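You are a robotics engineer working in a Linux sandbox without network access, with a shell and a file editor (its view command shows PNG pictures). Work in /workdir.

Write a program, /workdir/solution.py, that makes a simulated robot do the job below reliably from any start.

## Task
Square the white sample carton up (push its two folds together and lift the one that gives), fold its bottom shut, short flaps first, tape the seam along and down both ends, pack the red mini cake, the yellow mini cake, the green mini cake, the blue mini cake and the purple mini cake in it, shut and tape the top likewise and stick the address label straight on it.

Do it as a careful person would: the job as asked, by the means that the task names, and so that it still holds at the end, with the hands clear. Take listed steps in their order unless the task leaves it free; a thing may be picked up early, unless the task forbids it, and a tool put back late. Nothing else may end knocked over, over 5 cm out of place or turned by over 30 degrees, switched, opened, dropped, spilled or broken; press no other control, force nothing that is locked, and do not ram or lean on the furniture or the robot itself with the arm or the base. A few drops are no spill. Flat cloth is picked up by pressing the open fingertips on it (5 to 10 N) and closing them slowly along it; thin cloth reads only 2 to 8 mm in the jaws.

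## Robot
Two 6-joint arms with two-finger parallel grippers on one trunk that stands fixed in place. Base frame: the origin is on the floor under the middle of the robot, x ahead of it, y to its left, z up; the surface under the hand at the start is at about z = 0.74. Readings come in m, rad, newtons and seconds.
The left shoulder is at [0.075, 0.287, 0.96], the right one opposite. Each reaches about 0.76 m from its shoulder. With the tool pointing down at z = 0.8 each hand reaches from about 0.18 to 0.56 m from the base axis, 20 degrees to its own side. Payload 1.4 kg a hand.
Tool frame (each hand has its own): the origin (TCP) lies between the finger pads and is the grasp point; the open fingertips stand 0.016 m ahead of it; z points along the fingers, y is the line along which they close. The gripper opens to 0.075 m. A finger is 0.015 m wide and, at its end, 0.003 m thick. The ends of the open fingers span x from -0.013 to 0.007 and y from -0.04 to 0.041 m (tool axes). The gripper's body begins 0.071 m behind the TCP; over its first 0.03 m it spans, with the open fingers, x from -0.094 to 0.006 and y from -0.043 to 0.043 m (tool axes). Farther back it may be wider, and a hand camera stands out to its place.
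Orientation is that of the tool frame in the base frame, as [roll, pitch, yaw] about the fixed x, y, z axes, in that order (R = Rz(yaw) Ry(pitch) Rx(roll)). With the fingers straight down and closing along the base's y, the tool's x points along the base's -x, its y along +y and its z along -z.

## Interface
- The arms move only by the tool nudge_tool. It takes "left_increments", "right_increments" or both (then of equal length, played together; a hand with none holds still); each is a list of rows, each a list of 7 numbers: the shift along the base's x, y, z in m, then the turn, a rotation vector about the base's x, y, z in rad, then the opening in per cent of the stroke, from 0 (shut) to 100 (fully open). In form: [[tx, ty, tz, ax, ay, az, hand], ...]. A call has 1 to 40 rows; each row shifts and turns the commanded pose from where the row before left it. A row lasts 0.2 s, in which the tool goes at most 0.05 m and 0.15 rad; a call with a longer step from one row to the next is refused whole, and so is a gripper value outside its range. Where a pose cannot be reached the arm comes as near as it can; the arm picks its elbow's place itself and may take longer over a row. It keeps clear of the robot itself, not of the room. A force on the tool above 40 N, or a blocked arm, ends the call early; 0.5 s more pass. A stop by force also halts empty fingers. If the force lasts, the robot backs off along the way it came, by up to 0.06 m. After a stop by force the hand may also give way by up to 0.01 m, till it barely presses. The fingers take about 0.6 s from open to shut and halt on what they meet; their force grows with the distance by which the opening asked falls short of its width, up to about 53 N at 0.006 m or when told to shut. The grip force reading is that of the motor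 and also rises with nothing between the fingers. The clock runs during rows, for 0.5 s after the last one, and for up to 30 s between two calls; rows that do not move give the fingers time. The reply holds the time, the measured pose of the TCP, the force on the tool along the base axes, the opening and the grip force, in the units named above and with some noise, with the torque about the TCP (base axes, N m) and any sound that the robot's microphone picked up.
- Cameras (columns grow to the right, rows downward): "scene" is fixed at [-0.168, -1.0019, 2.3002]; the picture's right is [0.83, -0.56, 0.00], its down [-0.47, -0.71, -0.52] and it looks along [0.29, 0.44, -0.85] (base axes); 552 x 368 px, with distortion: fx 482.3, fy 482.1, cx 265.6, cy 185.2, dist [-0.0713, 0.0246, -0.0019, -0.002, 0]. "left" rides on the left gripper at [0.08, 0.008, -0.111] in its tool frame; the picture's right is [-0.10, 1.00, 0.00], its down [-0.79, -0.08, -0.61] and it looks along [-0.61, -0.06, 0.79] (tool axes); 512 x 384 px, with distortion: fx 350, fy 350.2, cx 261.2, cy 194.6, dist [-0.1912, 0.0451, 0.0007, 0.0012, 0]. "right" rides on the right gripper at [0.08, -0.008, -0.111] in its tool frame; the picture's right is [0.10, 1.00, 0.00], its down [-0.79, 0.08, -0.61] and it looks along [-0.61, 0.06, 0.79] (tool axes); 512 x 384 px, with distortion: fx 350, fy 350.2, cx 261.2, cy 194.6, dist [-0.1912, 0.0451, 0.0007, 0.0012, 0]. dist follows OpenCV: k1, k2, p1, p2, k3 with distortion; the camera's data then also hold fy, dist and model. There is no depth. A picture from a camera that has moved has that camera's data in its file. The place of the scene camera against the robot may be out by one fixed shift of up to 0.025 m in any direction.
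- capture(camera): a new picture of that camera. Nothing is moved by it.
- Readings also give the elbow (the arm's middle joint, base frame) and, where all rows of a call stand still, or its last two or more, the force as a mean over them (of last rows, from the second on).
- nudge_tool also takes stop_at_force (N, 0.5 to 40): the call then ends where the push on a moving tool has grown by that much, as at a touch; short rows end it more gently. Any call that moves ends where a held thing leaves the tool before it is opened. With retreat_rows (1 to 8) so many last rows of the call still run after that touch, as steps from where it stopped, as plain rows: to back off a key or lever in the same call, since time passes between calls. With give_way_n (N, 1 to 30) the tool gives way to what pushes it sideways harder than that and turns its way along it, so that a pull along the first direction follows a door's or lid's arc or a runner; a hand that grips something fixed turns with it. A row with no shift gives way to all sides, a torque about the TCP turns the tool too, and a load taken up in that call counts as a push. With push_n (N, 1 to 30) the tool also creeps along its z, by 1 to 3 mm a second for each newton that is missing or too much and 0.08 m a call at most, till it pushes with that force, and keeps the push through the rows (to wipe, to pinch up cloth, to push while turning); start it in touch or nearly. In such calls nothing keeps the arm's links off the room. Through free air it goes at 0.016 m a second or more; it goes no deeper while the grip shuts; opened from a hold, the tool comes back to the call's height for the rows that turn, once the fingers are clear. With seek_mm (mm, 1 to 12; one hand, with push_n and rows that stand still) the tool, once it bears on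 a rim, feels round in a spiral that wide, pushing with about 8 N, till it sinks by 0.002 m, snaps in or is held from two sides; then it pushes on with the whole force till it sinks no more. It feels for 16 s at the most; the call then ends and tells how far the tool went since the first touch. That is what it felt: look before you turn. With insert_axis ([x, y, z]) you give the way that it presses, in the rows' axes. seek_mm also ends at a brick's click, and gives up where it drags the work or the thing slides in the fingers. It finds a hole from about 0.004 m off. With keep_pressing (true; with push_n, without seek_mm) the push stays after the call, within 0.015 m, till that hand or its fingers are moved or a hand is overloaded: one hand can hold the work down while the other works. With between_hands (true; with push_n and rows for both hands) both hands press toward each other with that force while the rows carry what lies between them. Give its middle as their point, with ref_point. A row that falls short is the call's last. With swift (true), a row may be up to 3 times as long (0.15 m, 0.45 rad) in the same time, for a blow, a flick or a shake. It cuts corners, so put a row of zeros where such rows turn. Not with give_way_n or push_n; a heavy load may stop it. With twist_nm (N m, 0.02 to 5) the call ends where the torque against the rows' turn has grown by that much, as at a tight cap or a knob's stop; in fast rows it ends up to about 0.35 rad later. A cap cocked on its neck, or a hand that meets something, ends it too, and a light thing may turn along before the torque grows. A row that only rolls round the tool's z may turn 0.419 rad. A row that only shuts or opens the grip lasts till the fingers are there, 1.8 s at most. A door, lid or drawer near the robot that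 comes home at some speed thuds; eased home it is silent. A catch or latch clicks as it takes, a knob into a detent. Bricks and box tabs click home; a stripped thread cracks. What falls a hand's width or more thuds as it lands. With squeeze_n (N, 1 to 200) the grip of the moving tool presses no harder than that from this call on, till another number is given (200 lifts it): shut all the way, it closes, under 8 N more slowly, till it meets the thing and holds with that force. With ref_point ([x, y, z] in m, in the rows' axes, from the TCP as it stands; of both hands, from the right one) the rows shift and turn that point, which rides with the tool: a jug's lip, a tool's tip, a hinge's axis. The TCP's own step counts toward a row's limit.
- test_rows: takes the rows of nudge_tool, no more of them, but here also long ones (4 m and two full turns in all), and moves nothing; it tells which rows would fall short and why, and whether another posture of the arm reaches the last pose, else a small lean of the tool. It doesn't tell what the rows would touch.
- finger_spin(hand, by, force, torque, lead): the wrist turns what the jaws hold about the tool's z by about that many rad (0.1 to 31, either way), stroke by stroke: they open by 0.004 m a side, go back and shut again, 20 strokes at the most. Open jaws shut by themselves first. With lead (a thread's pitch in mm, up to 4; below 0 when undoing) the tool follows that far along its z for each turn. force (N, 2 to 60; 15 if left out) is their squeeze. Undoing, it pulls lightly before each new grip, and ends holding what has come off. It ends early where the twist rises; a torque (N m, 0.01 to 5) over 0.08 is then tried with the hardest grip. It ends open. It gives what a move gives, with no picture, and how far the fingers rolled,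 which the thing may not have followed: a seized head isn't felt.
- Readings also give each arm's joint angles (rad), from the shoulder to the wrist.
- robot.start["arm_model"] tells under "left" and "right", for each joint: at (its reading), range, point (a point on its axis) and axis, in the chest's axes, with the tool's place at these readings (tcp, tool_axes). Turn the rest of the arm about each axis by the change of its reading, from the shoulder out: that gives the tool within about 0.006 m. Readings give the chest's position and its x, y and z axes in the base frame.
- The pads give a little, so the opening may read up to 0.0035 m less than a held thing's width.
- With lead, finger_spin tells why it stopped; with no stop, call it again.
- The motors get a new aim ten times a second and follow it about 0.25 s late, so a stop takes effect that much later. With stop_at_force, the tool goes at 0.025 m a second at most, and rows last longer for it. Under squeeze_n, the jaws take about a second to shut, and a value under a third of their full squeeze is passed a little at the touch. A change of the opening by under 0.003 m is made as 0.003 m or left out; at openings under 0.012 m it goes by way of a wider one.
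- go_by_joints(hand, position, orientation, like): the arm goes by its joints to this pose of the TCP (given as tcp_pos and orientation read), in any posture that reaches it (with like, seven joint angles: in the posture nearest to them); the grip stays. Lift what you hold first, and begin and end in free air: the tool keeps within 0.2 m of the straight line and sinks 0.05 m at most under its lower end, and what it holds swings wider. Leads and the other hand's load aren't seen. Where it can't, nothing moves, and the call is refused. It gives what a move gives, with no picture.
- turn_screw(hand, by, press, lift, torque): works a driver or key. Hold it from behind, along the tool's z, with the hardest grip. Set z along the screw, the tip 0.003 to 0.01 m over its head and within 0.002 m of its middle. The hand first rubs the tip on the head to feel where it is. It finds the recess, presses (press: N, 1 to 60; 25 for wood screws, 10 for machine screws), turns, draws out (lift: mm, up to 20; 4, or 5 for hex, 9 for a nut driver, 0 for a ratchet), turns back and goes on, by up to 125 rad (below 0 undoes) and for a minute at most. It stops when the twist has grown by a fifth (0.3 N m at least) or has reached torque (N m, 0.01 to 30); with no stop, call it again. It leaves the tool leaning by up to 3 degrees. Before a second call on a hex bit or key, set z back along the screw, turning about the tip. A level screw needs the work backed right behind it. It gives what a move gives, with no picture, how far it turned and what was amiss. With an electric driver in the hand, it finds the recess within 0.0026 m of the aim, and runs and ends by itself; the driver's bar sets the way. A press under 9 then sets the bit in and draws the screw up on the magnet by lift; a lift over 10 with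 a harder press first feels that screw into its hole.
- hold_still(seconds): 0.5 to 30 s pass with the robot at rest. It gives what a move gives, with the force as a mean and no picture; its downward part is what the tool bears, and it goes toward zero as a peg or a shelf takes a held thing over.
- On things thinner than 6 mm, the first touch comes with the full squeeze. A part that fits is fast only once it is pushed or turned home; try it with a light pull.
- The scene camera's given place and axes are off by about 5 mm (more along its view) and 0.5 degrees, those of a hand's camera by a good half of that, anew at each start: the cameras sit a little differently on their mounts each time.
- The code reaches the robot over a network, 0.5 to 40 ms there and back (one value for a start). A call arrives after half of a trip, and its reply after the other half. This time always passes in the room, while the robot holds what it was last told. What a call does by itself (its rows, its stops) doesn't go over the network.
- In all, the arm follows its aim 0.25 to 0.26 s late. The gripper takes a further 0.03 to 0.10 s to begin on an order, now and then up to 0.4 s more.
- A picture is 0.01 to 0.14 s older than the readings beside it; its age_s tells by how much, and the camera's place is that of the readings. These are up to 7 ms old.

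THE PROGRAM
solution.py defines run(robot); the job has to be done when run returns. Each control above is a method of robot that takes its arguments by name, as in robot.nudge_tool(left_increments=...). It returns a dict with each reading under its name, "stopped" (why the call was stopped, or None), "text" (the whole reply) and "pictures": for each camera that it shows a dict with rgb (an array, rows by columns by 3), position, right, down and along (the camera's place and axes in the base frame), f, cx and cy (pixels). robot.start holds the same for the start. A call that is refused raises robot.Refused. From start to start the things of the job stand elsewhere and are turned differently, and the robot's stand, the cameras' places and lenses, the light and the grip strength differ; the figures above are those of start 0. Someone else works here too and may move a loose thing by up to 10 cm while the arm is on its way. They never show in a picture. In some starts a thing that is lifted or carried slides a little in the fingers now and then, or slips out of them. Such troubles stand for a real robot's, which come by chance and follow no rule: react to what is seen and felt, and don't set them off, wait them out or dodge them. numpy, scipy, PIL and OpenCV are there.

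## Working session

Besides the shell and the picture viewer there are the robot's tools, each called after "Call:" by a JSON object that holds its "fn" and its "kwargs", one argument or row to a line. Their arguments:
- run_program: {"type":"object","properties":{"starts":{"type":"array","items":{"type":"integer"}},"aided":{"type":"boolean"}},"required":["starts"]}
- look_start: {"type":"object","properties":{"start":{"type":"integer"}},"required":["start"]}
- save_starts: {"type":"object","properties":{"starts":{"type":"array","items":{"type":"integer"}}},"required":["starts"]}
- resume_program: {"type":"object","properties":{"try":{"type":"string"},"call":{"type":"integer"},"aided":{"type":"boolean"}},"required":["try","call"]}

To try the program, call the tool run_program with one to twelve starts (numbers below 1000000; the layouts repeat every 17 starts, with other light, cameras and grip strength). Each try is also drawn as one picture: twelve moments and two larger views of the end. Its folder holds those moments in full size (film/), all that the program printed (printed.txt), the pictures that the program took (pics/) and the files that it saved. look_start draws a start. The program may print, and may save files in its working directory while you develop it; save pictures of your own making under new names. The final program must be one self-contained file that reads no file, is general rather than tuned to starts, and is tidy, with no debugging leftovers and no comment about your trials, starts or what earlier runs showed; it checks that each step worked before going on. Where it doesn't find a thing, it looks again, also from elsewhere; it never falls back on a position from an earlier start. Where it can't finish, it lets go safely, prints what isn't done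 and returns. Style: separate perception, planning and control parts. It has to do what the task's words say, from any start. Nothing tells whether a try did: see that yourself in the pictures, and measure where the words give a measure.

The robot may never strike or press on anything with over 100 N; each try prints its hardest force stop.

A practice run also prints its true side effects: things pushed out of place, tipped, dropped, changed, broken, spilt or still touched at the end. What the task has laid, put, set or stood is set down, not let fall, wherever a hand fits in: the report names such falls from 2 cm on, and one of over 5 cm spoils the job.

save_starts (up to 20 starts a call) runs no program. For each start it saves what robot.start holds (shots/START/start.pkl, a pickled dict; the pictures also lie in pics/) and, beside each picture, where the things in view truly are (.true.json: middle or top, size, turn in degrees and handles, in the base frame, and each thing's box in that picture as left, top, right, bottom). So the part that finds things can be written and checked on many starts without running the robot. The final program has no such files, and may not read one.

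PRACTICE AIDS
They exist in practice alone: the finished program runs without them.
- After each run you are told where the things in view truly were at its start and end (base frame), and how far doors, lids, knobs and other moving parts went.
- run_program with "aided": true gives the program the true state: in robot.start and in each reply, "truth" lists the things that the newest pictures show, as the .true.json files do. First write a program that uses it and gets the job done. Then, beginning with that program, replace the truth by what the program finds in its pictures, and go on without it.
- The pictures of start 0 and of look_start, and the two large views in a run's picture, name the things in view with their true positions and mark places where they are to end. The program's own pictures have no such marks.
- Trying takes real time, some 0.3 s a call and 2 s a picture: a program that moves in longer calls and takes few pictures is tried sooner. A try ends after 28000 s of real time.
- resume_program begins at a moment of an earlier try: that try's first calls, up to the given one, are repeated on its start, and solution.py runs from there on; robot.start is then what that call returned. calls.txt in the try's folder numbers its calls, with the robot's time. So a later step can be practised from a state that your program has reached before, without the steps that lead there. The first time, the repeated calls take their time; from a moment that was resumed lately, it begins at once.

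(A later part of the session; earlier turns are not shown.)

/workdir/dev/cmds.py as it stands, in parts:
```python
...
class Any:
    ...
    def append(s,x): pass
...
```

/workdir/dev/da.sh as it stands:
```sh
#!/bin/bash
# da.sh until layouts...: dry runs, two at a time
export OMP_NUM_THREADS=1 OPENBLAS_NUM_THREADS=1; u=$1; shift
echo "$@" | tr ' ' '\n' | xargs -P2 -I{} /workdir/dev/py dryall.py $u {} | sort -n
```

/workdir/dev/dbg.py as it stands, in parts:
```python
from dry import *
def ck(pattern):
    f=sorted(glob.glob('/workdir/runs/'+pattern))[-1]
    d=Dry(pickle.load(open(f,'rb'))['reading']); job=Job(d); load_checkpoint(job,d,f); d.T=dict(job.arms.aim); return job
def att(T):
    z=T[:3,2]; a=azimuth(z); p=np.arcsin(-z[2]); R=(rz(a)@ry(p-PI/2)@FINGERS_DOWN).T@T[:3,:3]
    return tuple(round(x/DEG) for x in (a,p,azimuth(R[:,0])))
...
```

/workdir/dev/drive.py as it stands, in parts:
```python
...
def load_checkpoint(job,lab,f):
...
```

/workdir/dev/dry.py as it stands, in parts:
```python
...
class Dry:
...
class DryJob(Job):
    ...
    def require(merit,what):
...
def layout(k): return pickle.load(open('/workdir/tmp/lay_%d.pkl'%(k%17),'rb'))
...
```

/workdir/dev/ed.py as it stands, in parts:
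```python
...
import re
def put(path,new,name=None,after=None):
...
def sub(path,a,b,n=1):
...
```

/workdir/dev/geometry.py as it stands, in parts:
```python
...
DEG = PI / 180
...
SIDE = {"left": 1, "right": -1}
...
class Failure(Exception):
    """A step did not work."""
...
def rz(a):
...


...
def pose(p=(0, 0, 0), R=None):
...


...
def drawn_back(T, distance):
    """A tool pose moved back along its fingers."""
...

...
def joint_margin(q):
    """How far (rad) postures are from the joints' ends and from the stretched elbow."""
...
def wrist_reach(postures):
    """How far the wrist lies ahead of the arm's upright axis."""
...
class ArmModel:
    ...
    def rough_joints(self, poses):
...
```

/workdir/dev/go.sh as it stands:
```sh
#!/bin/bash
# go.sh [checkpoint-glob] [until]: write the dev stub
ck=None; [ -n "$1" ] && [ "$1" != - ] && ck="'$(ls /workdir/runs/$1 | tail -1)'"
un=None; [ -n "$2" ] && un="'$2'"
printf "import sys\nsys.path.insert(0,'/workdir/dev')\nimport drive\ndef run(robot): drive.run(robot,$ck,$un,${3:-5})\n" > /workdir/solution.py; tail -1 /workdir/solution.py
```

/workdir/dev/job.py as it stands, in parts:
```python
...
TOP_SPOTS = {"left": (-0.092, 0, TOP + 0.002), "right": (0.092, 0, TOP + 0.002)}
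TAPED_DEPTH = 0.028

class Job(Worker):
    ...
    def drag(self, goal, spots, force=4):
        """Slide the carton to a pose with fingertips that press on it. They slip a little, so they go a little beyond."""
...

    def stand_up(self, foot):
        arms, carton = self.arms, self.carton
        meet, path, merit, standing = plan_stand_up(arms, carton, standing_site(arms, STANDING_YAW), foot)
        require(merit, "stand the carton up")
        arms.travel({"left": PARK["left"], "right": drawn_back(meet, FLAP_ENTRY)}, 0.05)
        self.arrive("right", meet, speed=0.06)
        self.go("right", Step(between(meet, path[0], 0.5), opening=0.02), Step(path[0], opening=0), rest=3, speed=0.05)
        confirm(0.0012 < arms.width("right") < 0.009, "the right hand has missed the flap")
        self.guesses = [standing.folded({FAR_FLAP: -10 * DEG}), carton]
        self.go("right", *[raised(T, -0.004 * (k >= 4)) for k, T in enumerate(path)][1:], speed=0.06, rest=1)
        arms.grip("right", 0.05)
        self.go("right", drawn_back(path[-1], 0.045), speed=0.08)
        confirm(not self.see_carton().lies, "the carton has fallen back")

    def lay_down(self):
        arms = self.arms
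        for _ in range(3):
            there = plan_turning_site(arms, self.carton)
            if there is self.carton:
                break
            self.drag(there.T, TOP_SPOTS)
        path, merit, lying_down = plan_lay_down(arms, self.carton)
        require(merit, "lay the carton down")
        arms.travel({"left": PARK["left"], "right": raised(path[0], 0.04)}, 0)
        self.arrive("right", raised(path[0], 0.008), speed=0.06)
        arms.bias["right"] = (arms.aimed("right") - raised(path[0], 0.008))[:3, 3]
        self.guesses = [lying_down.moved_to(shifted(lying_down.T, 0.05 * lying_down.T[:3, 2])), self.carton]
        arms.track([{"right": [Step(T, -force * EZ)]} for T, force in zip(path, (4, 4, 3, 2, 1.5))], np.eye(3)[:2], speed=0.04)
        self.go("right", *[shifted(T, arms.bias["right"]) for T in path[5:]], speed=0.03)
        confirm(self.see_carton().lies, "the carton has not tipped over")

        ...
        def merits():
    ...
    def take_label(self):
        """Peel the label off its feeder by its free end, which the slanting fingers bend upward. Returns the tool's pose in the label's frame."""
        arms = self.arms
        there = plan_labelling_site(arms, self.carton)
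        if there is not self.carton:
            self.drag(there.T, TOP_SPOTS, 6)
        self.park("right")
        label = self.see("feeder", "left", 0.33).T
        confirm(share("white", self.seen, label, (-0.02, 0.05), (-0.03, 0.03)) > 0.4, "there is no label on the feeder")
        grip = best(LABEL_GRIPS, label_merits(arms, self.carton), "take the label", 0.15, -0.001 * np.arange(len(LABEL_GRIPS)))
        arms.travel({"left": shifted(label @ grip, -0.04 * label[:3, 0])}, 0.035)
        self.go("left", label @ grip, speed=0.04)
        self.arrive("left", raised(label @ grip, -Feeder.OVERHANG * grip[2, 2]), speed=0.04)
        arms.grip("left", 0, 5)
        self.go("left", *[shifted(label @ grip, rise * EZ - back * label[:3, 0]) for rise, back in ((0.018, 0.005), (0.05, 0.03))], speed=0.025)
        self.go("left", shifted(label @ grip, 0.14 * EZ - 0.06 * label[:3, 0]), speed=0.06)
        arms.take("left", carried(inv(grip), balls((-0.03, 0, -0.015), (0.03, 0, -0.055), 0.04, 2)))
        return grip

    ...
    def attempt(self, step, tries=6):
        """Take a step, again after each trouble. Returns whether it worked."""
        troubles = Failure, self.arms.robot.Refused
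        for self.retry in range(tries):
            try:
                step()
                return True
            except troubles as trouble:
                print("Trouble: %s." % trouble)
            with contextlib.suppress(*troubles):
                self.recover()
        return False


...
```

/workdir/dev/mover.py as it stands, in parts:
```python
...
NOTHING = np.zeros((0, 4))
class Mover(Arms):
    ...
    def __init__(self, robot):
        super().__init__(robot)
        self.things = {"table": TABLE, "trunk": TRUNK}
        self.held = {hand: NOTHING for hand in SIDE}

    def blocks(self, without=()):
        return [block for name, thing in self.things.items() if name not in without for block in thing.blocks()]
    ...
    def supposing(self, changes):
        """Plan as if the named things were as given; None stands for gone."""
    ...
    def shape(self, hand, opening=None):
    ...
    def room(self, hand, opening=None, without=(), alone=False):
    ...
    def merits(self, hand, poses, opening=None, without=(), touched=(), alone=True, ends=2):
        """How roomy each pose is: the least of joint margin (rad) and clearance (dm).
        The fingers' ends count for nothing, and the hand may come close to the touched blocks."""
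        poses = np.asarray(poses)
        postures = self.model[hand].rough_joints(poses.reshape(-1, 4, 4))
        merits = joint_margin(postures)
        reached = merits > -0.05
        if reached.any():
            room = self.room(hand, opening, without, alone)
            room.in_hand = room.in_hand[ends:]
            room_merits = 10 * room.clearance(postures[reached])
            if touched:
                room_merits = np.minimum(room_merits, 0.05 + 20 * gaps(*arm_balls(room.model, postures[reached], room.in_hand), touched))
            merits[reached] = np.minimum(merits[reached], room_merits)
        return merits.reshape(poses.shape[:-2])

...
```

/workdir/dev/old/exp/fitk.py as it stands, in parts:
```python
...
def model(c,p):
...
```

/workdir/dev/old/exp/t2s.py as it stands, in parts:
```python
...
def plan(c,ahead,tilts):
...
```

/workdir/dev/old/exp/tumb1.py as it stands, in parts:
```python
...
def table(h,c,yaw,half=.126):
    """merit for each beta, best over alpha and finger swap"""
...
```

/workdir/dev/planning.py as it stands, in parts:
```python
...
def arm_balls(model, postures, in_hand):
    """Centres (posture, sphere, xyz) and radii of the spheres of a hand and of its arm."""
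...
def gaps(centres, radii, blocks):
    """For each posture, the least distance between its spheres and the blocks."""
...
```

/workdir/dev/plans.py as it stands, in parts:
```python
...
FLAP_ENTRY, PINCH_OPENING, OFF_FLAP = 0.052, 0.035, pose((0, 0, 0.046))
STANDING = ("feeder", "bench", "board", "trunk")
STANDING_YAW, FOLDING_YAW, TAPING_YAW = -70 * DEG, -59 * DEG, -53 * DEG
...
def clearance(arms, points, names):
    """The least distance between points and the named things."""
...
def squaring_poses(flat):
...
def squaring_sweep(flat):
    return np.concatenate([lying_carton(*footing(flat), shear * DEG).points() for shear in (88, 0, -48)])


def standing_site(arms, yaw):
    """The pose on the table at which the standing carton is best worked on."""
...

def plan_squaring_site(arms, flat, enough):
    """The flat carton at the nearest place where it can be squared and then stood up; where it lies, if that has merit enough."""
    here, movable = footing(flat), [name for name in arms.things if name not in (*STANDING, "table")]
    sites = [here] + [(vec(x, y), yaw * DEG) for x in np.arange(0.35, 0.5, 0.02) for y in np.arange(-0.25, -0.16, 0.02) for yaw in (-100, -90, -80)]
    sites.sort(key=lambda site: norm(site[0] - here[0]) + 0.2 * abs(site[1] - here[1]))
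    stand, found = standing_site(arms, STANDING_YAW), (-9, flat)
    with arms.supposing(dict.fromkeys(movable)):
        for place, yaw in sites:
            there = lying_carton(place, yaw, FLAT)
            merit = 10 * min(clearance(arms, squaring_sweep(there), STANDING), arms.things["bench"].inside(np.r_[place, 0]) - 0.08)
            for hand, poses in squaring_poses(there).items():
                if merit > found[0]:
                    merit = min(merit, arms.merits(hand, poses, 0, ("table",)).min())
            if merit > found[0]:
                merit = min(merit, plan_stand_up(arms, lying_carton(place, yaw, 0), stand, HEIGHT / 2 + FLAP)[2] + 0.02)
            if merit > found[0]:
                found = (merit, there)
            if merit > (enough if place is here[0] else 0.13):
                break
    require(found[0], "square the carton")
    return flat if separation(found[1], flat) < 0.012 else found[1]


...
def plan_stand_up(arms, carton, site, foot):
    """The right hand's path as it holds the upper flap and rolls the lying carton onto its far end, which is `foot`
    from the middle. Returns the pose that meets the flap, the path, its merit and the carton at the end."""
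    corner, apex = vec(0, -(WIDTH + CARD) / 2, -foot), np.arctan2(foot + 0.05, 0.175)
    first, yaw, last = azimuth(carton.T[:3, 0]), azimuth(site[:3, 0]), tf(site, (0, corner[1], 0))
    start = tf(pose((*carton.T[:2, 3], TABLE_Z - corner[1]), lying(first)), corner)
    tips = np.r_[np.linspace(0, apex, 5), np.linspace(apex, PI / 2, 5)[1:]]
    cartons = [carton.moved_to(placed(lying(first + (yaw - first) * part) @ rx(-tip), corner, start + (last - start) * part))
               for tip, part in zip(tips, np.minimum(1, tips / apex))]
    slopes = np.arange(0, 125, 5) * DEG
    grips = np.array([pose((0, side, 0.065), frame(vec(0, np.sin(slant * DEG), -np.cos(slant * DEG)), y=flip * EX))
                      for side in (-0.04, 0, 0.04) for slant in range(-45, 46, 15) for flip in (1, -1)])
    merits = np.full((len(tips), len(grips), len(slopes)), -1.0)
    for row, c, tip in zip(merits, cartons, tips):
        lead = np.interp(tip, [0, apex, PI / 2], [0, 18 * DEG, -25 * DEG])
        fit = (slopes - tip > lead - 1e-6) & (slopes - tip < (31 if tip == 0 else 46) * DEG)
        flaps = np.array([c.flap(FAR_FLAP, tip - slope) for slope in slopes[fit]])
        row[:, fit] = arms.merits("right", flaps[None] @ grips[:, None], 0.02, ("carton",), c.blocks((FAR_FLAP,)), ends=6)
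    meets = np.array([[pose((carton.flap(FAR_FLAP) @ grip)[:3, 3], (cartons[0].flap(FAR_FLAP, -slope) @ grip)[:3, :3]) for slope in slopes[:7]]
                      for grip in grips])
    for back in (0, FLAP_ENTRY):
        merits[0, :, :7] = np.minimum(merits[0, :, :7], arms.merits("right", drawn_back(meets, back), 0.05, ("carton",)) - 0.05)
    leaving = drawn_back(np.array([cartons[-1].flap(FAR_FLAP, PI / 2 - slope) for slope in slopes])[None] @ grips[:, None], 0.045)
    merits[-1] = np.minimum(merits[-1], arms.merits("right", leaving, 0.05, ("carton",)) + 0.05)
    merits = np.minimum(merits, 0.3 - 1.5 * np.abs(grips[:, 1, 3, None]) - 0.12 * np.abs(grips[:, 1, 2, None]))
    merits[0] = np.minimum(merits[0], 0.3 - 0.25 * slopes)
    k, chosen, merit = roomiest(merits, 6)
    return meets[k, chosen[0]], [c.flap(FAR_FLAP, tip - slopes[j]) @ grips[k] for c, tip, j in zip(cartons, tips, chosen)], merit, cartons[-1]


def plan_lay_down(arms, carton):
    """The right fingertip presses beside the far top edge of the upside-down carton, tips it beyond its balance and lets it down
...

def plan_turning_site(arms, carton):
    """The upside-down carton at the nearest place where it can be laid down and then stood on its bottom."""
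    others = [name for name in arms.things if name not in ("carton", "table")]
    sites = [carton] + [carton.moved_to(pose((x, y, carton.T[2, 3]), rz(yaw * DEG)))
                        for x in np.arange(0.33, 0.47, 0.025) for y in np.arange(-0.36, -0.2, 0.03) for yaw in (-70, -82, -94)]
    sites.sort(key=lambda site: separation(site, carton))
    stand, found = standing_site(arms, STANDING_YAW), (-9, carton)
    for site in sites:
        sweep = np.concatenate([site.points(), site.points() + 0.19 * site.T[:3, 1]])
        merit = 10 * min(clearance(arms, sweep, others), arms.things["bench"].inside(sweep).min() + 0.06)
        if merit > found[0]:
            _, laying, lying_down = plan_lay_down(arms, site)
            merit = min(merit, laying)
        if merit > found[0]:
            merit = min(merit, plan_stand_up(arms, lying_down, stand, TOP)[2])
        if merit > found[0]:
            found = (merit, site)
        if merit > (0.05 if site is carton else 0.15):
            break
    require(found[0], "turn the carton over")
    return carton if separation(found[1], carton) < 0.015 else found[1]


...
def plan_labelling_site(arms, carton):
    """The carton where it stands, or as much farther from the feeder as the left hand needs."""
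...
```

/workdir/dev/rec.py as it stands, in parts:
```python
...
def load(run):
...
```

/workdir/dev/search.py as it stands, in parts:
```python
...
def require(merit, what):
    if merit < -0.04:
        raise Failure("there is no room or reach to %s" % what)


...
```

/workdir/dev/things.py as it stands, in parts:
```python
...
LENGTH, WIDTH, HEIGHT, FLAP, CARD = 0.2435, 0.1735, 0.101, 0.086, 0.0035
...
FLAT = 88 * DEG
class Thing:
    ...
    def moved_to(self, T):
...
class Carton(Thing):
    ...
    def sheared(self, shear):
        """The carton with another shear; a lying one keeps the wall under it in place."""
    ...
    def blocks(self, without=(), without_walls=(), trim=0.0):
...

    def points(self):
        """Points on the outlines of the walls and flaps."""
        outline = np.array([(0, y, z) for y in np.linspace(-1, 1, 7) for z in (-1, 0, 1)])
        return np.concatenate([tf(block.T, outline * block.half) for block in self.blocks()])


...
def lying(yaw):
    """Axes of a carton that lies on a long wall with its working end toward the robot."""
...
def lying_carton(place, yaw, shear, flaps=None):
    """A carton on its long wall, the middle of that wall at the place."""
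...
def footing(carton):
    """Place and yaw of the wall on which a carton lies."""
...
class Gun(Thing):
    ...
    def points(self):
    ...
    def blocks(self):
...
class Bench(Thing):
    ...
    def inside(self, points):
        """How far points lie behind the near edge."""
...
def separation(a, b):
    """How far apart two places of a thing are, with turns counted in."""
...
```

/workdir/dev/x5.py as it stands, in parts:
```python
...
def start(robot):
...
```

```bash
cd /workdir/runs/083_start238; grep -n -i "carton\|trouble" log.txt | cut -c1-220 | head -30; ls ck_*; cd /workdir/dev; cat drive.py | sed -n 1,135p
```

```text
2:FOUND gun [ 0.4  -0.65] [6 7 0.9] carton [ 0.33 -0.31] [6 3 0.1] feeder [ 0.58 -0.05] [2 4 0.1] red [ 0.28 -0.67] [-97 -618 0.0] yellow [0.26 0.04] [3 2 0.0] green [ 0.38 -0.05] [3 3 0.0] blue [0.44 0.16] [0 2 0.0] pur
10:TROUBLE 109 there is no room or reach to stand the carton up < upend:168 stand_up:136 require:88
13:TROUBLE 124 there is no room or reach to stand the carton up < upend:168 stand_up:136 require:88
16:TROUBLE 139 there is no room or reach to stand the carton up < upend:168 stand_up:136 require:88
19:TROUBLE 154 there is no room or reach to stand the carton up < upend:168 stand_up:136 require:88
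22:TROUBLE 169 there is no room or reach to stand the carton up < upend:168 stand_up:136 require:88
25:TROUBLE 184 there is no room or reach to stand the carton up < upend:168 stand_up:136 require:88
ck_051_upend.pkl
ck_074_upend.pkl
ck_083_upend.pkl
ck_088_upend.pkl
ck_109_upend.pkl
ck_124_upend.pkl
ck_139_upend.pkl
ck_154_upend.pkl
ck_169_upend.pkl
ck_184_upend.pkl
ck_199_upend.pkl
"""dev driver: truth-backed finders, checkpoints, dry world"""
import glob, time, copy
import job as J
from job import *
from lab import Lab, log, pickle, os, sys, traceback
from lab2 import true_carton
np.set_printoptions(precision=3,suppress=True,linewidth=200)
import worker as W
def relabel(c,guess):
    best=None
    for s in ((1,1,1),(1,-1,-1),(-1,1,-1),(-1,-1,1)):
        T=c.T@pose(R=np.diag(s).astype(float)); score=np.trace(T[:3,:3].T@guess.T[:3,:3])
        if best is None or score>best[0]: best=(score,Carton(T,{(e*s[2],a,d*s[a]):v for (e,a,d),v in c.flaps.items()},c.shear*s[2]))
    return best[1]
def truth_carton(truth):
    """frame with z toward the top end"""
    loc={'left':-EX,'right':EX,'front':EY,'back':-EY}
    shear=(90-truth.get('right wall',truth.get('left wall'))['now'])*DEG; best=None
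    for sh in (shear,-shear):
        c=Carton(np.eye(4),None,sh); P=[];Q=[]
        for k,t in truth.items():
            w=k.split()
            if k=='carton': P.append(c.hinge(1,1,1)[:3,3]*vec(1,1,0)); Q.append(t['centre'])
            elif w[-1]=='flap':
                key=(1 if w[1]=='top' else -1,int(w[0] in('front','back')),int(loc[w[0]].sum())); P.append(c.hinge(*key)[:3,3]); Q.append(t['pivot']); c.flaps[key]=t['now']*DEG
            elif w[-1]=='wall': P.append(c.hinge(1,int(w[0]=='back'),int(loc[w[0]].sum()))[:3,3]*vec(1,1,0)); Q.append(t['centre'])
        P,Q=np.array(P),np.array(Q); R,e=Rotation.align_vectors(Q-Q.mean(0),P-P.mean(0)); R=R.as_matrix(); c.T=pose(Q.mean(0)-R@P.mean(0),R)
        if best is None or e<best[0]: best=(e,c)
    return best[1],best[0]
def show(c):
    f=lambda e:' '.join('%d'%round(c.flaps[(e,)+k[1:]]/DEG) for k in (LEFT_FLAP,RIGHT_FLAP,NEAR_FLAP,FAR_FLAP))
    return 'at %s yaw %.1f z%s shear %.1f LRNF %s / %s'%(c.T[:3,3],azimuth(c.T[:3,0])/DEG,c.T[:3,2].round(2),c.shear/DEG,f(1),f(-1))
def err(t,x): return 'NONE' if x is None else '%.0f %.0f %.1f'%(*(x.middle-t.middle)[:2]*1000,difference(t.T,x.T)[5]/DEG*bool(x.TURN))
def cerr(t,c): return err(t,c)+' z%.0f sh%.1f fl '%((c.T-t.T)[2,3]*1000,(c.shear-t.shear)/DEG)+' '.join('%.0f'%((c.flaps[k]-t.flaps[k])/DEG) for k in SHORT_FLAPS+LONG_FLAPS)
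NAMES=['survey','upend','bottom','turn',*COLOURS,'top','label']
def true_thing(lab,name,near):
    if name=='gun': t=lab.truth['red tape gun']; return Gun.lying_at(t['centre'],t['yaw']*DEG)
    if name=='feeder': t=lab.truth['address label']; return Feeder(pose(t['centre'],rz((t['yaw']+90)*DEG)))
    if name in COLOURS: return Cake(on_table(min(lab.cakes if lab.n>60 else lab.all_cakes.values(),key=lambda t:norm(t['centre']-near.middle))['centre']),name)
    fresh={k:t for k,t in lab.truth.items() if t['n']>lab.n-2 or lab.n<60}
    c,e=truth_carton({**{k:t for k,t in lab.truth.items() if 'wall' in k and not any('wall' in f for f in fresh)},**fresh})
    for k,t in lab.truth.items():
        w=k.split()
        if w[-1]=='flap': c.flaps[(1 if w[1]=='top' else -1,int(w[0] in('front','back')),1 if w[0] in('right','front') else -1)]=t['now']*DEG
    return relabel(c,near)
class Stop(Exception): pass
class DevJob(Job):
    stage=0; troubles=0; limit=99
    def true(s,name,near):
        try: return true_thing(s.arms.robot,name,near)
        except Exception: return None
    def keep(s,kind,**k):
        a=s.arms; pickle.dump(dict(kind=kind,views=k.pop('views',None) or [e.view for e in s.seen],n=a.robot.n,arms=[a.spheres(h,a.where(h)) for h in SIDE],things=dict(s.things),**k),open('see_%03d_%s.pkl'%(a.robot.n,kind),'wb'))
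    def survey(s):
        def cal(views):
            m=calibrate(views); s.views=views; log('MISFIT %.2f'%m[1]); return m
        W.calibrate=cal; super().survey(); true={k:s.true(k,s.things[k]) for k in SOUGHT}
        s.keep('things',views=s.__dict__.pop('views'),true={**s.things,**true})
        log('FOUND',*['%s %s [%s]'%(k,s.things[k].middle[:2].round(2),true[k] and err(true[k],s.things[k])) for k in SOUGHT])
    def see_carton(s,*g,**k):
        guesses=g or s.guesses or [s.carton]; before=dict(s.things); c=super().see_carton(*g,**k); t=s.true('carton',c)
        log('SEE',s.arms.robot.n,sys._getframe(1).f_code.co_name,show(c),'off',err(guesses[0],c),'like %.2f'%likeness(c,s.seen),'ERR',t and cerr(t,c))
        for n in ('gun',*COLOURS):
            if s.things.get(n) is not before.get(n): log('MOVED',n,err(before[n],s.things[n]))
        s.keep('carton',expected=guesses[0],guesses=guesses,true=t or c)
        if not k: checkpoint(s)
        return c
    def still_there(s,name,hand,*a,**k):
        e=s.things[name]
        try: return super().still_there(name,hand,*a,**k)
        finally:
            x=s.things.get(name); t=s.true(name,x or e); log('THING',s.arms.robot.n,name,'off',err(e,x),'like %.2f'%likeness(x or e,s.seen),'ERR',t and err(t,x)); s.keep(name if name not in COLOURS else 'cake',expected=e,true=t or x)
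    def sight_gun(s):
        g=None
        try: g=super().sight_gun(); return g
        finally:
            G=Gun(s.arms.where('right')@inv(TAPING_GRIP)); c=s.carton; t=s.true('carton',c); tg=dict(s.arms.robot.truth.get('red tape gun',{})); s.keep('sight',expected=G,true=t,gun=tg)
            from gtrue import true_gun
            N=g is not None and GunNose(s.arms.where('right')@inv(g))
            log('SIGHT',s.arms.robot.n,N and (inv(G.T)@N.T)[:3,3]*1000,N and 'like %.2f'%likeness(N,s.seen,.3),'true',tg and t and (inv(G.T)@c.T@inv(t.T)@true_gun(G.T,tg))[:3,3]*1000,'gap %.3f'%np.ptp(c.gap))
    def hold_long_flaps(s):
        try: super().hold_long_flaps()
        finally: log('HOLD %.1f'%(1000*(s.arms.where('left')-s.arms.aimed('left'))[2,3]))
    def tape(s,grip):
        a=s.arms; old=a.track; out=[]
        def tr(legs,*x,**k):
            old(legs,*x,**k); st=legs[0]['right'][0]
            if norm(st.wrench[:3])>3: out.append('%d'%(1000*(tf(a.where('right'),st.at)-tf(st.T,st.at))@unit(st.wrench[:3])))
        a.track=tr
        try: super().tape(grip)
        finally: a.__dict__.pop('track',0); log('BEYOND',*out)
    def look_inside(s):
        ev=super().look_inside(); c=s.carton; x=find(c,ev,shown=.2); s.keep('inside',expected=c,true=c)
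        log('INSIDE',s.arms.robot.n,err(c,x),'like %.2f'%likeness(x or c,ev,.2)); return ev
    def lift(s,hand,name,*a):
        if name=='gun': log('STAYS %.2f'%likeness(s.things[name],s.seen,.05)); s.keep('near',expected=s.things[name],true=s.things[name])
        log('LIFT',s.arms.robot.n,hand,name,'width %.4f'%s.arms.width(hand)); super().lift(hand,name,*a)
    def is_taped(s):
        if not s.carton.shut: return False
        a=taped_share(s.carton,s.seen,-.115,.115),taped_depth(s.carton,s.seen,-1); r=super().is_taped()
        log('TAPE %.2f %.3f'%a,'%.3f'%taped_depth(s.carton,s.seen,1),r); s.keep('tape',expected=s.carton,true=s.carton); return r
    def recover(s):
        log('RECOVER',s.arms.robot.n)
        try: super().recover()
        except Exception: log(traceback.format_exc()); raise
    def attempt(s,step,tries=6):
        def f():
            try: step()
            except (Failure,s.arms.robot.Refused) as e:
                log('TROUBLE',s.arms.robot.n,e,'<',*[x.name+':%d'%x.lineno for x in traceback.extract_tb(e.__traceback__)[1:]]); s.arms.robot.capture(camera='scene'); s.troubles+=1
                if s.troubles>s.limit: raise Stop
                raise
        return super().attempt(f,tries)
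def checkpoint(job):
    a=job.arms; lab=a.robot; d={k:v for k,v in a.__dict__.items() if k not in('robot','reading','track')}
    for f in glob.glob('ck_%03d_*'%lab.n): os.remove(f)
    pickle.dump(dict(arms=d,job={k:v for k,v in job.__dict__.items() if k not in('arms','things','seen','troubles','limit')},n=lab.n,truth=lab.truth,cakes=lab.cakes,all_cakes=lab.all_cakes,
        reading={k:v for k,v in a.reading.items() if k!='pictures'}),open('ck_%03d_%s.pkl'%(lab.n,(NAMES+['end'])[job.stage]),'wb'))
def load_checkpoint(job,lab,f):
    d=pickle.load(open(f,'rb')); job.arms.__dict__.update(d['arms']); job.arms.reading=d['reading']; job.things=job.arms.things; job.__dict__.update(d['job'])
    lab.n,lab.truth,lab.cakes,lab.all_cakes=d['n'],d['truth'],d['cakes'],d['all_cakes']
def run(robot,ck=None,until=None,limit=5):
    lab=Lab(robot); t0=time.time()
    if ck:
        class S: start=pickle.load(open(ck,'rb'))['reading']
        job=DevJob(S); job.arms.robot=lab; load_checkpoint(job,lab,ck); job.look(SIDE)
    else: job=DevJob(lab)
    job.limit=limit; steps=job.steps(); last=NAMES.index(until)+1 if until else len(steps)
    try:
        while job.stage<last and job.attempt(steps[job.stage][1]):
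            log('DONE',lab.n,NAMES[job.stage],'t=%.0f real=%.0f cpu=%.0f'%(job.arms.reading['time'],time.time()-t0,time.process_time())); job.stage+=1; checkpoint(job)
        if job.stage==len(steps): job.attempt(job.return_gun,3); job.park(*SIDE)
        print('reached',(NAMES+['end'])[job.stage])
    except Exception as e:
        isinstance(e,Stop) or log(traceback.format_exc()); print('FAILED',lab.n,NAMES[min(job.stage,10)],repr(e))
```

```bash
cd /workdir/runs/083_start238; cut -c1-220 log.txt | head -14; cd /workdir/dev; cat > /tmp/x.py <<'E'
from dry import *
import plans
d=Dry(pickle.load(open('/workdir/runs/083_start238/ck_124_upend.pkl','rb'))['reading']); job=DryJob(d); load_checkpoint(job,d,'/workdir/runs/083_start238/ck_124_upend.pkl'); arms=job.arms
meet,path,merit,st=plan_stand_up(arms,job.carton,standing_site(arms,STANDING_YAW),HEIGHT/2+FLAP); print(merit)
from dbg import *
import inspect; print(inspect.getsource(why))
for T in [drawn_back(meet,FLAP_ENTRY),meet]+path:
    q=arms.model['right'].rough_joints(T[None]); room=arms.room('right',.05,('carton',),True)
    c,r=arm_balls(room.model,q,room.in_hand)
    print(T[:3,3].round(3),T[:3,2].round(2),'jm %.2f'%joint_margin(q)[0],'clear %.3f'%room.clearance(q)[0],{n:round(float(gaps(c,r,t.blocks())[0]),3) for n,t in arms.things.items() if gaps(c,r,t.blocks())[0]<.03},'wr %.3f'%(wrist_reach(q)[0]-.08))
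E
./py /tmp/x.py
```

```text
MISFIT 0.33
FOUND gun [ 0.4  -0.65] [6 7 0.9] carton [ 0.33 -0.31] [6 3 0.1] feeder [ 0.58 -0.05] [2 4 0.1] red [ 0.28 -0.67] [-97 -618 0.0] yellow [0.26 0.04] [3 2 0.0] green [ 0.38 -0.05] [3 3 0.0] blue [0.44 0.16] [0 2 0.0] purpl
DONE 51 survey t=40 real=125 cpu=36
THING 54 green off -2 -2 0.0 like 0.95 ERR 1 1 0.0
LIFT 58 left green width 0.0540
SEE 74 drag at [ 0.364 -0.284  0.745] yaw -92.3 z[-1.    0.04  0.  ] shear 88.0 LRNF 0 0 0 0 / 0 0 0 0 off -6 -7 -2.3 like 1.00 ERR 6 1 0.6 z-2 sh0.0 fl 0 0 0 0
SEE 83 drag at [ 0.368 -0.275  0.745] yaw -89.2 z[-1.   -0.01  0.  ] shear 88.0 LRNF 0 0 0 0 / 0 0 0 0 off -2 2 0.8 like 1.00 ERR 3 3 0.7 z-2 sh0.0 fl 0 0 0 0
SEE 88 make_room at [ 0.369 -0.276  0.745] yaw -89.6 z[-1.   -0.01  0.  ] shear 88.0 LRNF 0 0 0 0 / 0 0 0 0 off 1 -1 -0.4 like 1.00 ERR 4 2 0.3 z-2 sh0.0 fl 0 0 0 0
SEE 109 lean_over at [ 0.356 -0.218  0.828] yaw -96.1 z[-0.99  0.11  0.  ] shear -4.0 LRNF 0 0 16 0 / 0 0 0 0 off -12 -29 -6.5 like 0.99 ERR 3 -4 0.2 z-0 sh-2.8 fl -0 0 16 0
TROUBLE 109 there is no room or reach to stand the carton up < upend:168 stand_up:136 require:88
RECOVER 110
SEE 124 recover at [ 0.356 -0.212  0.828] yaw -95.7 z[-1.   0.1  0. ] shear -1.3 LRNF 0 0 2 0 / 0 0 0 0 off -0 6 0.4 like 0.99 ERR 3 2 0.5 z-0 sh-0.1 fl -0 0 1 0
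TROUBLE 124 there is no room or reach to stand the carton up < upend:168 stand_up:136 require:88
RECOVER 125
-0.05569712769818626
def why(arms,hand,T,opening=None,carton=None,skip=(),ends=2):
    m=arms.model[hand]; q=m.rough_joints(T); M=np.minimum(q-JOINT_LOW,JOINT_HIGH-q); M[2]=min(M[2],.6*(q[2]-ELBOW_STRAIGHT-.2))
    S=arms.shape(hand,opening)[ends:]; C,R=arm_balls(m,q,S); w=[]
    for name,t in arms.things.items():
        bl=(carton or t).blocks(skip) if name=='carton' else t.blocks()
        D=np.array([b.distance(C[0])-R for b in bl]); k,j=np.unravel_index(D.argmin(),D.shape); w.append((D.min(),'%s%d/b%d'%(name,k,j+ends)))
    w.append((Room(m,S,[Block(np.eye(4),(5,6),(5,6),(5,6))]).clearance(q)[0],'self'))
    return '%s %s J%d %.2f '%(tf(T,TIP),att(T),M.argmin()+1,M.min())+' '.join('%s %.0f'%(n,1000*d) for d,n in sorted(w)[:2])

[ 0.201 -0.208  0.938] [ 0.7  -0.57 -0.43] jm 0.10 clear 0.009 {'trunk': 0.022, 'carton': 0.017} wr 0.153
[ 0.237 -0.238  0.915] [ 0.7  -0.57 -0.43] jm 0.45 clear -0.001 {'carton': 0.0} wr 0.137
[ 0.246 -0.239  0.948] [ 0.7  -0.57 -0.43] jm 0.36 clear 0.020 {'carton': -0.001} wr 0.140
[ 0.257 -0.27   0.987] [ 0.72 -0.49 -0.5 ] jm 0.48 clear 0.040 {} wr 0.106
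[ 0.282 -0.289  1.021] [ 0.67 -0.42 -0.61] jm 0.53 clear 0.088 {} wr 0.101
[ 0.312 -0.295  1.044] [ 0.6  -0.37 -0.71] jm 0.49 clear 0.121 {} wr 0.121
[ 0.344 -0.285  1.055] [ 0.51 -0.34 -0.78] jm 0.39 clear 0.156 {} wr 0.156
[ 0.389 -0.269  1.051] [ 0.51 -0.34 -0.78] jm 0.45 clear 0.173 {} wr 0.203
[ 0.432 -0.253  1.037] [ 0.51 -0.34 -0.78] jm 0.51 clear 0.177 {} wr 0.249
[ 0.473 -0.238  1.015] [ 0.51 -0.34 -0.78] jm 0.54 clear 0.172 {} wr 0.291
[ 0.509 -0.225  0.986] [ 0.51 -0.34 -0.78] jm 0.53 clear 0.143 {} wr 0.329
```

```bash
cd /workdir/dev; cat > /tmp/e.py <<'E'
from ed import *
sub('plans.py','for side in (-0.04, 0, 0.04) for slant','for side in (-0.07, -0.04, 0, 0.04, 0.07) for slant')
sub('plans.py','0.3 - 1.5 * np.abs(grips[:, 1, 3, None])','0.3 - 40 * grips[:, 1, 3, None] ** 2')
sub('things.py','''    def points(self):
        """Points on the outlines of the walls and flaps."""
        outline = np.array([(0, y, z) for y in np.linspace(-1, 1, 7) for z in (-1, 0, 1)])''','''    def points(self, count=7):
        """Points on the outlines of the walls and flaps."""
        outline = np.array([(0, y, z) for y in np.linspace(-1, 1, count) for z in (-1, 0, 1)])''')
sub('plans.py','shear * DEG).points() for shear in (88, 0, -48)])','shear * DEG).points(19) for shear in (88, 0, -16, -32, -48)])')
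E
./py /tmp/e.py; cat > /tmp/x2.py <<'E'
from dry import *
import plans
L=layout(0)
d=Dry(pickle.load(open('/workdir/shots/3/start.pkl','rb'))); job=DryJob(d); job.things.update(L); arms=job.arms
movable=[name for name in arms.things if name not in (*STANDING, "table")]
stand=standing_site(arms, STANDING_YAW); print('stand',stand[:2,3])
with arms.supposing(dict.fromkeys(movable)):
  for yaw in (-100,-90,-85,-80):
    print('yaw',yaw)
    for x in np.arange(0.33,0.38,0.01):
        row=[]
        for y in np.arange(-0.27,-0.14,0.02):
            there=lying_carton(vec(x,y),yaw*DEG,FLAT)
            sw=squaring_sweep(there)
            c=10*clearance(arms,sw,STANDING)
            m=[arms.merits(h,p,0,("table",)).min() for h,p in squaring_poses(there).items()]
            su=plan_stand_up(arms, lying_carton(vec(x,y), yaw*DEG, 0), stand, HEIGHT / 2 + FLAP)[2] if min(c,*m)>-.06 else -.99
            row.append('%3d %3d %3d %3d'%tuple(np.clip(np.round(100*vec(c,*m,su)),-99,99)))
        print('%.2f'%x,' | '.join(row))
E
./py /tmp/x.py | grep -v "^ \|^def"; ./py /tmp/x2.py
```

```text
-0.05569712769818626

[ 0.201 -0.208  0.938] [ 0.7  -0.57 -0.43] jm 0.10 clear 0.009 {'trunk': 0.022, 'carton': 0.017} wr 0.153
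[ 0.237 -0.238  0.915] [ 0.7  -0.57 -0.43] jm 0.45 clear -0.001 {'carton': 0.0} wr 0.137
[ 0.246 -0.239  0.948] [ 0.7  -0.57 -0.43] jm 0.36 clear 0.020 {'carton': -0.001} wr 0.140
[ 0.257 -0.27   0.987] [ 0.72 -0.49 -0.5 ] jm 0.48 clear 0.040 {} wr 0.106
[ 0.282 -0.289  1.021] [ 0.67 -0.42 -0.61] jm 0.53 clear 0.088 {} wr 0.101
[ 0.312 -0.295  1.044] [ 0.6  -0.37 -0.71] jm 0.49 clear 0.121 {} wr 0.121
[ 0.344 -0.285  1.055] [ 0.51 -0.34 -0.78] jm 0.39 clear 0.156 {} wr 0.156
[ 0.389 -0.269  1.051] [ 0.51 -0.34 -0.78] jm 0.45 clear 0.173 {} wr 0.203
[ 0.432 -0.253  1.037] [ 0.51 -0.34 -0.78] jm 0.51 clear 0.177 {} wr 0.249
[ 0.473 -0.238  1.015] [ 0.51 -0.34 -0.78] jm 0.54 clear 0.172 {} wr 0.291
[ 0.509 -0.225  0.986] [ 0.51 -0.34 -0.78] jm 0.53 clear 0.143 {} wr 0.329
stand [ 0.43 -0.22]
yaw -100
0.33   0  36  22 -10 |  -3  33  26  -3 |  -7  28  30 -99 |  -9  31  34 -99 | -12  37  37 -99 | -16  44  40 -99 | -19  51  44 -99
0.34   6  29  21  -9 |  -2  24  26   0 |  -1  18  29  -3 |  -2  22  33  -2 |  -4  28  37  -4 |  -6  35  40 -99 |  -9  43  44 -99
0.35   4  23  21  -2 |  -4  16  25   0 |  -8   8  29 -99 |  -6  13  33   2 |  -4  19  36  -2 |  -2  26  40  -3 |  -1  34  44  -5
0.36   4  14  20   5 |  -8   9  24 -99 | -15  -2  28 -99 | -14   4  32 -99 | -12  11  36 -99 |  -8  18  40 -99 |  -2  25  43   2
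0.37   0   5  19  11 |  -9   3  23 -99 | -16 -11  27 -99 | -22  -5  31 -99 | -20   2  35 -99 | -16  10  39 -99 | -10  17  43 -99
yaw -90
0.33  26  60   5 -13 |  23  61  14 -17 |  26  62  20 -14 |  25  63  24  -7 |  24  67  27  -9 |  24  69  31  -7 |  31  69  35  -1
0.34  17  55   1 -13 |  13  51  11 -13 |  17  52  19 -13 |  16  53  23  -3 |  14  57  26  -7 |  14  62  30  -5 |  21  69  34   3
0.35  12  46  -4 -10 |   4  41   8 -10 |  11  42  16  -9 |   6  44  21  -2 |   5  49  25  -3 |   6  54  29  -3 |  12  61  33   0
0.36   8  37 -11 -99 |   2  31   4 -10 |   3  32  13  -4 |   0  34  20   0 |   1  40  24   0 |   3  45  28   6 |   4  52  32   7
0.37  -1  28 -33 -99 |  -2  21  -1  -5 |  -2  23  10  -1 |  -2  25  18   1 |  -2  32  23   5 |  -2  37  26   9 |  -2  44  30  13
yaw -85
0.33   9  53 -13 -99 |   9  53   1 -14 |   9  53  11 -14 |   9  53  18 -18 |   9  53  22  -6 |   9  53  26  -6 |   9  53  29  -5
0.34  19  62 -33 -99 |  19  62  -4 -14 |  19  62   7 -14 |  19  62  15 -16 |  19  62  21  -3 |  19  62  24  -5 |  19  62  28  -6
0.35  22  60 -37 -99 |  23  57 -11 -99 |  18  57   3 -19 |  17  59  12  -8 |  16  61  19  -2 |  19  67  23  -3 |  19  72  26  -8
0.36  13  50 -40 -99 |  14  47 -33 -99 |   8  48  -3 -12 |   8  50   8  -2 |   8  52  16   1 |  10  58  21   2 |   9  66  25  -2
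0.37   5  41 -43 -99 |   6  37 -37 -99 |   0  38 -10 -99 |   3  40   3   1 |   3  44  12   4 |   2  50  19   9 |   3  57  23   8
yaw -80
0.33  -6  35 -39 -99 |  -6  35 -33 -99 |  -6  35  -3 -99 |  -6  35   7 -99 |  -6  35  14 -99 |  -6  35  20 -99 |  -6  35  23 -99
0.34  -1  44 -42 -99 |  -1  44 -36 -99 |  -1  44 -11 -99 |  -1  44   2 -19 |  -1  44  11 -13 |  -1  44  18  -2 |  -1  44  22  -1
0.35   9  53 -46 -99 |   9  53 -39 -99 |   9  53 -33 -99 |   9  53  -4 -17 |   9  53   6  -6 |   9  53  14   0 |   9  53  20   1
0.36  19  63 -50 -99 |  19  63 -43 -99 |  19  63 -37 -99 |  19  63 -14 -99 |  17  63   1   0 |  17  63  10   4 |  14  63  17   2
0.37  20  57 -53 -99 |  18  55 -47 -99 |  16  53 -41 -99 |  11  54 -35 -99 |   8  56  -7 -99 |   7  63   4   8 |   6  70  12   6
```

```bash
cd /workdir/dev; cat ed.py; grep -n "class Failure" -A3 geometry.py; cat > /tmp/e.py <<'E'
from ed import *
sub('plans.py','for side in (-0.07, -0.04, 0, 0.04, 0.07) for slant','for side in (-0.04, 0, 0.04) for slant')
sub('plans.py','0.3 - 40 * grips[:, 1, 3, None] ** 2','0.3 - 1.5 * np.abs(grips[:, 1, 3, None])')
put('search.py','''def first_fit(here, sites, tests, what, to_stay=0.05, to_go=0.14):
    """The thing where it is, or else at the nearest of the sites, if its least merit in the tests is enough; else the best of them."""
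    found = (-9, here)
    for site in [here] + sorted(sites, key=lambda site: separation(site, here)):
        merit = 9
        for test in tests:
            if merit > found[0]:
                merit = min(merit, test(site))
        if merit > found[0]:
            found = (merit, site)
        if merit > (to_stay if site is here else to_go):
            break
    require(found[0], what)
    return here if separation(found[1], here) < 0.013 else found[1]
''',after='best')
put('plans.py','''def plan_squaring_site(arms, flat, enough):
    """The flat carton at the nearest place where it can be squared and, if possible, stood up; where it lies, if that has merit enough."""
    stand, movable = standing_site(arms, STANDING_YAW), [name for name in arms.things if name not in (*STANDING, "table")]
    sites = [lying_carton((x, y), yaw * DEG, FLAT) for x in np.arange(0.34, 0.5, 0.02) for y in np.arange(-0.25, -0.14, 0.02) for yaw in (-100, -90, -80)]
    tests = (lambda site: 10 * min(clearance(arms, squaring_sweep(site), STANDING) - 0.006, arms.things["bench"].inside(np.r_[footing(site)[0], 0]) - 0.08),
             lambda site: min(arms.merits(hand, poses, 0, ("table",)).min() for hand, poses in squaring_poses(site).items()),
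             lambda site: 0.06 + 0.6 * plan_stand_up(arms, site.sheared(0), stand, HEIGHT / 2 + FLAP)[2])
    with arms.supposing(dict.fromkeys(movable)):
        return first_fit(flat, sites, tests, "square the carton", enough, 0.13)
''')
put('plans.py','''def room_for(arms, points):
    """The merit of a place or way of the carton, given by its points, for being clear of the other things and on the table."""
    others = [name for name in arms.things if name not in ("carton", "table")]
    return 10 * min(clearance(arms, points, others), arms.things["bench"].inside(points).min() + 0.06)
''',after='clearance')
put('plans.py','''def plan_rising_site(arms, carton, foot):
    """The lying carton at the nearest place where it can be stood up."""
    stand = standing_site(arms, STANDING_YAW)
    sites = [carton.moved_to(pose((x, y, carton.T[2, 3]), lying(yaw * DEG)))
             for x in np.arange(0.36, 0.53, 0.02) for y in np.arange(-0.29, -0.14, 0.02) for yaw in (-100, -90, -80)]
    tests = (lambda site: room_for(arms, site.points(19)), lambda site: plan_stand_up(arms, site, stand, foot)[2])
    return first_fit(carton, sites, tests, "stand the carton up", -0.01, 0.1)
''',after='plan_stand_up')
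put('plans.py','''def plan_turning_site(arms, carton):
    """The upside-down carton at the nearest place where it can be laid down and then stood on its bottom."""
    def turning(site):
        _, merit, lying_down = plan_lay_down(arms, site)
        return min(merit, plan_stand_up(arms, lying_down, stand, TOP)[2]) if merit > -0.04 else merit

    stand = standing_site(arms, STANDING_YAW)
    sites = [carton.moved_to(pose((x, y, carton.T[2, 3]), rz(yaw * DEG)))
             for x in np.arange(0.33, 0.47, 0.025) for y in np.arange(-0.36, -0.2, 0.03) for yaw in (-70, -82, -94)]
    tests = (lambda site: room_for(arms, np.concatenate([site.points(), site.points() + 0.19 * site.T[:3, 1]])), turning)
    return first_fit(carton, sites, tests, "turn the carton over")
''')
put('job.py','''    def drag_to_site(self, plan, spots, force=4):
        """Drag the carton till the plan for its site leaves it where it is."""
        for _ in range(3):
            there = plan(self.arms, self.carton)
            if there is self.carton:
                break
            self.drag(there.T, spots, force)
''',after='drag')
sub('job.py','''        arms = self.arms
        for _ in range(3):
            there = plan_turning_site(arms, self.carton)
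            if there is self.carton:
                break
            self.drag(there.T, TOP_SPOTS)
''','''        arms = self.arms
        self.drag_to_site(plan_turning_site, TOP_SPOTS)
''')
sub('job.py','''        there = plan_labelling_site(arms, self.carton)
        if there is not self.carton:
            self.drag(there.T, TOP_SPOTS, 6)
''','''        self.drag_to_site(plan_labelling_site, TOP_SPOTS, 6)
''')
sub('job.py','''    def stand_up(self, foot):
        arms, carton = self.arms, self.carton
''','''    def stand_up(self, foot):
        self.drag_to_site(functools.partial(plan_rising_site, foot=foot), SIDE_SPOTS)
        arms, carton = self.arms, self.carton
''')
sub('job.py','''TAPED_DEPTH = 0.028''','''SIDE_SPOTS = {"left": (-0.1, WIDTH / 2 + CARD, 0), "right": (0.1, WIDTH / 2 + CARD, 0)}
TAPED_DEPTH = 0.028''')
E
./py /tmp/e.py; time ./py dry.py /workdir/runs/083_start238/ck_124_upend.pkl turn;  time LOW=.04 NOISE=.6 ./da.sh turn 0 1 2 3 4 5 6 7 8 9 10 11 12 13 14 15 16
```

```text
"""dev helper: replace whole functions/methods by name"""
import re
def put(path,new,name=None,after=None):
    s=open(path).read(); new=new.strip('\n')+'\n'
    ind=re.match(r' *',new)[0]; own=re.search(r'(?:def|class) (\w+)',new)[1]
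    def span(n):
        m=re.search(r'^%s(?:def|class) %s\b'%(ind,n),s,re.M); assert m,n
        e=re.compile(r'\n\n+(?= {0,%d}\S)|\n*\Z'%len(ind)).search(s,m.end()); return m.start(),e.start()+1
    if after: a=b=span(after)[1]; new=('\n' if ind else '\n\n')+new
    else: a,b=span(name or own)
    open(path,'w').write(s[:a]+new+s[b:])
def cut(path,name):
    s=open(path).read(); m=re.search(r'^( *)(?:def|class) %s\b'%name,s,re.M)
    e=re.compile(r'\n\n+(?= {0,%d}\S)|\n*\Z'%len(m[1])).search(s,m.end()); open(path,'w').write(s[:m.start()]+s[e.end():])
def sub(path,a,b,n=1):
    s=open(path).read(); assert s.count(a)>=1 and (n==0 or s.count(a)==n),(s.count(a),a); open(path,'w').write(s.replace(a,b))
24:class Failure(Exception):
25-    """A step did not work."""
26-
27-
upend       33s cpu 3.2 
bottom     276s cpu 5.4 fold a flap 0.05; slide the carton 0.08; take the tape gun 0.04; wall view 0.02
turn        84s cpu 7.3 
total 393 s, 29 pictures
0 gun [ 0.4  -0.65] 4 carton [ 0.36 -0.23] -110 463s upend: stand the carton up 0.01; stand the carton up 0.01
1 gun [ 0.61 -0.53] -3 carton [ 0.53 -0.15] -87 455s bottom: wall view 0.02
2 gun [ 0.57 -0.62] 36 carton [ 0.43 -0.16] -62 457s 
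3 gun [ 0.46 -0.62] 13 carton [ 0.37 -0.21] -87 474s upend: stand the carton up 0.02; stand the carton up 0.02 | bottom: wall view 0.04
4 gun [ 0.47 -0.61] 8 carton [ 0.48 -0.23] -90 484s bottom: fold a flap 0.01; wall view 0.01
5 gun [ 0.6  -0.64] -17 carton [ 0.55 -0.24] -110 484s 
6 gun [ 0.36 -0.56] 5 carton [ 0.38 -0.14] -96 466s bottom: wall view 0.03
7 gun [ 0.59 -0.58] 13 carton [ 0.46 -0.19] -88 466s bottom: wall view 0.03
8 gun [ 0.37 -0.71] -4 carton [ 0.4  -0.33] -112 472s 
9 gun [ 0.49 -0.68] 4 carton [ 0.41 -0.23] -82 460s bottom: fold a flap 0.02; wall view 0.01
10 gun [ 0.47 -0.68] 41 carton [ 0.43 -0.29] -46 458s bottom: wall view 0.00
11 gun [ 0.51 -0.68] 17 carton [ 0.56 -0.27] -116 501s bottom: wall view 0.03
12 gun [ 0.44 -0.74] 6 carton [ 0.45 -0.32] -94 502s bottom: wall view 0.01
13 gun [ 0.56 -0.57] 4 carton [ 0.47 -0.19] -48 489s bottom: wall view 0.02
14 gun [ 0.61 -0.47] 11 carton [ 0.5  -0.12] -71 461s bottom: wall view 0.02
15 gun [ 0.51 -0.54] 1 carton [ 0.31 -0.2 ] -96 465s bottom: wall view 0.03
16 gun [ 0.52 -0.68] -1 carton [ 0.49 -0.29] -87 497s bottom: wall view 0.01
real	0m16.336s
user	0m17.528s
sys	0m0.203s

real	3m26.335s
user	6m30.197s
sys	0m3.162s
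```

```bash
cd /workdir/dev; cat > /tmp/e.py <<'E'
from ed import *
put('geometry.py','''class Cramped(Failure):
    """No plan for a step leaves the arms their margins."""
''',after='Failure')
sub('search.py','raise Failure("there is no room','raise Cramped("there is no room')
sub('mover.py','''        self.held = {hand: NOTHING for hand in SIDE}
''','''        self.held = {hand: NOTHING for hand in SIDE}
        self.leeway = 0.0  # merit that is granted to every pose
''')
sub('mover.py','reached = merits > -0.05','reached = merits > -0.05 - self.leeway')
sub('mover.py','return merits.reshape(poses.shape[:-2])','return merits.reshape(poses.shape[:-2]) + self.leeway')
sub('job.py','''        """Take a step, again after each trouble. Returns whether it worked."""
        troubles = Failure, self.arms.robot.Refused
''','''        """Take a step, again after each trouble, and with smaller margins where there is no room. Returns whether it worked."""
        troubles, self.arms.leeway = (Failure, self.arms.robot.Refused), 0.0
''')
sub('job.py','''                print("Trouble: %s." % trouble)
''','''                print("Trouble: %s." % trouble)
                self.arms.leeway += 0.03 * isinstance(trouble, Cramped)
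''')
E
./py /tmp/e.py; ./da.sh - 3; ./go.sh '083_start238/ck_124*' upend; cat /workdir/solution.py
```

```text
3 gun [ 0.46 -0.62] 13 carton [ 0.37 -0.21] -87 1019s upend: square the carton 0.06; stand the carton up 0.03; stand the carton up 0.03 | bottom: slide the carton 0.08; wall view 0.02 | yellow: pack the yellow cake 0.09 | blue: take the blue cake 0.10
def run(robot): drive.run(robot,'/workdir/runs/083_start238/ck_124_upend.pkl','upend',5)
import sys
sys.path.insert(0,'/workdir/dev')
import drive
def run(robot): drive.run(robot,'/workdir/runs/083_start238/ck_124_upend.pkl','upend',5)
```

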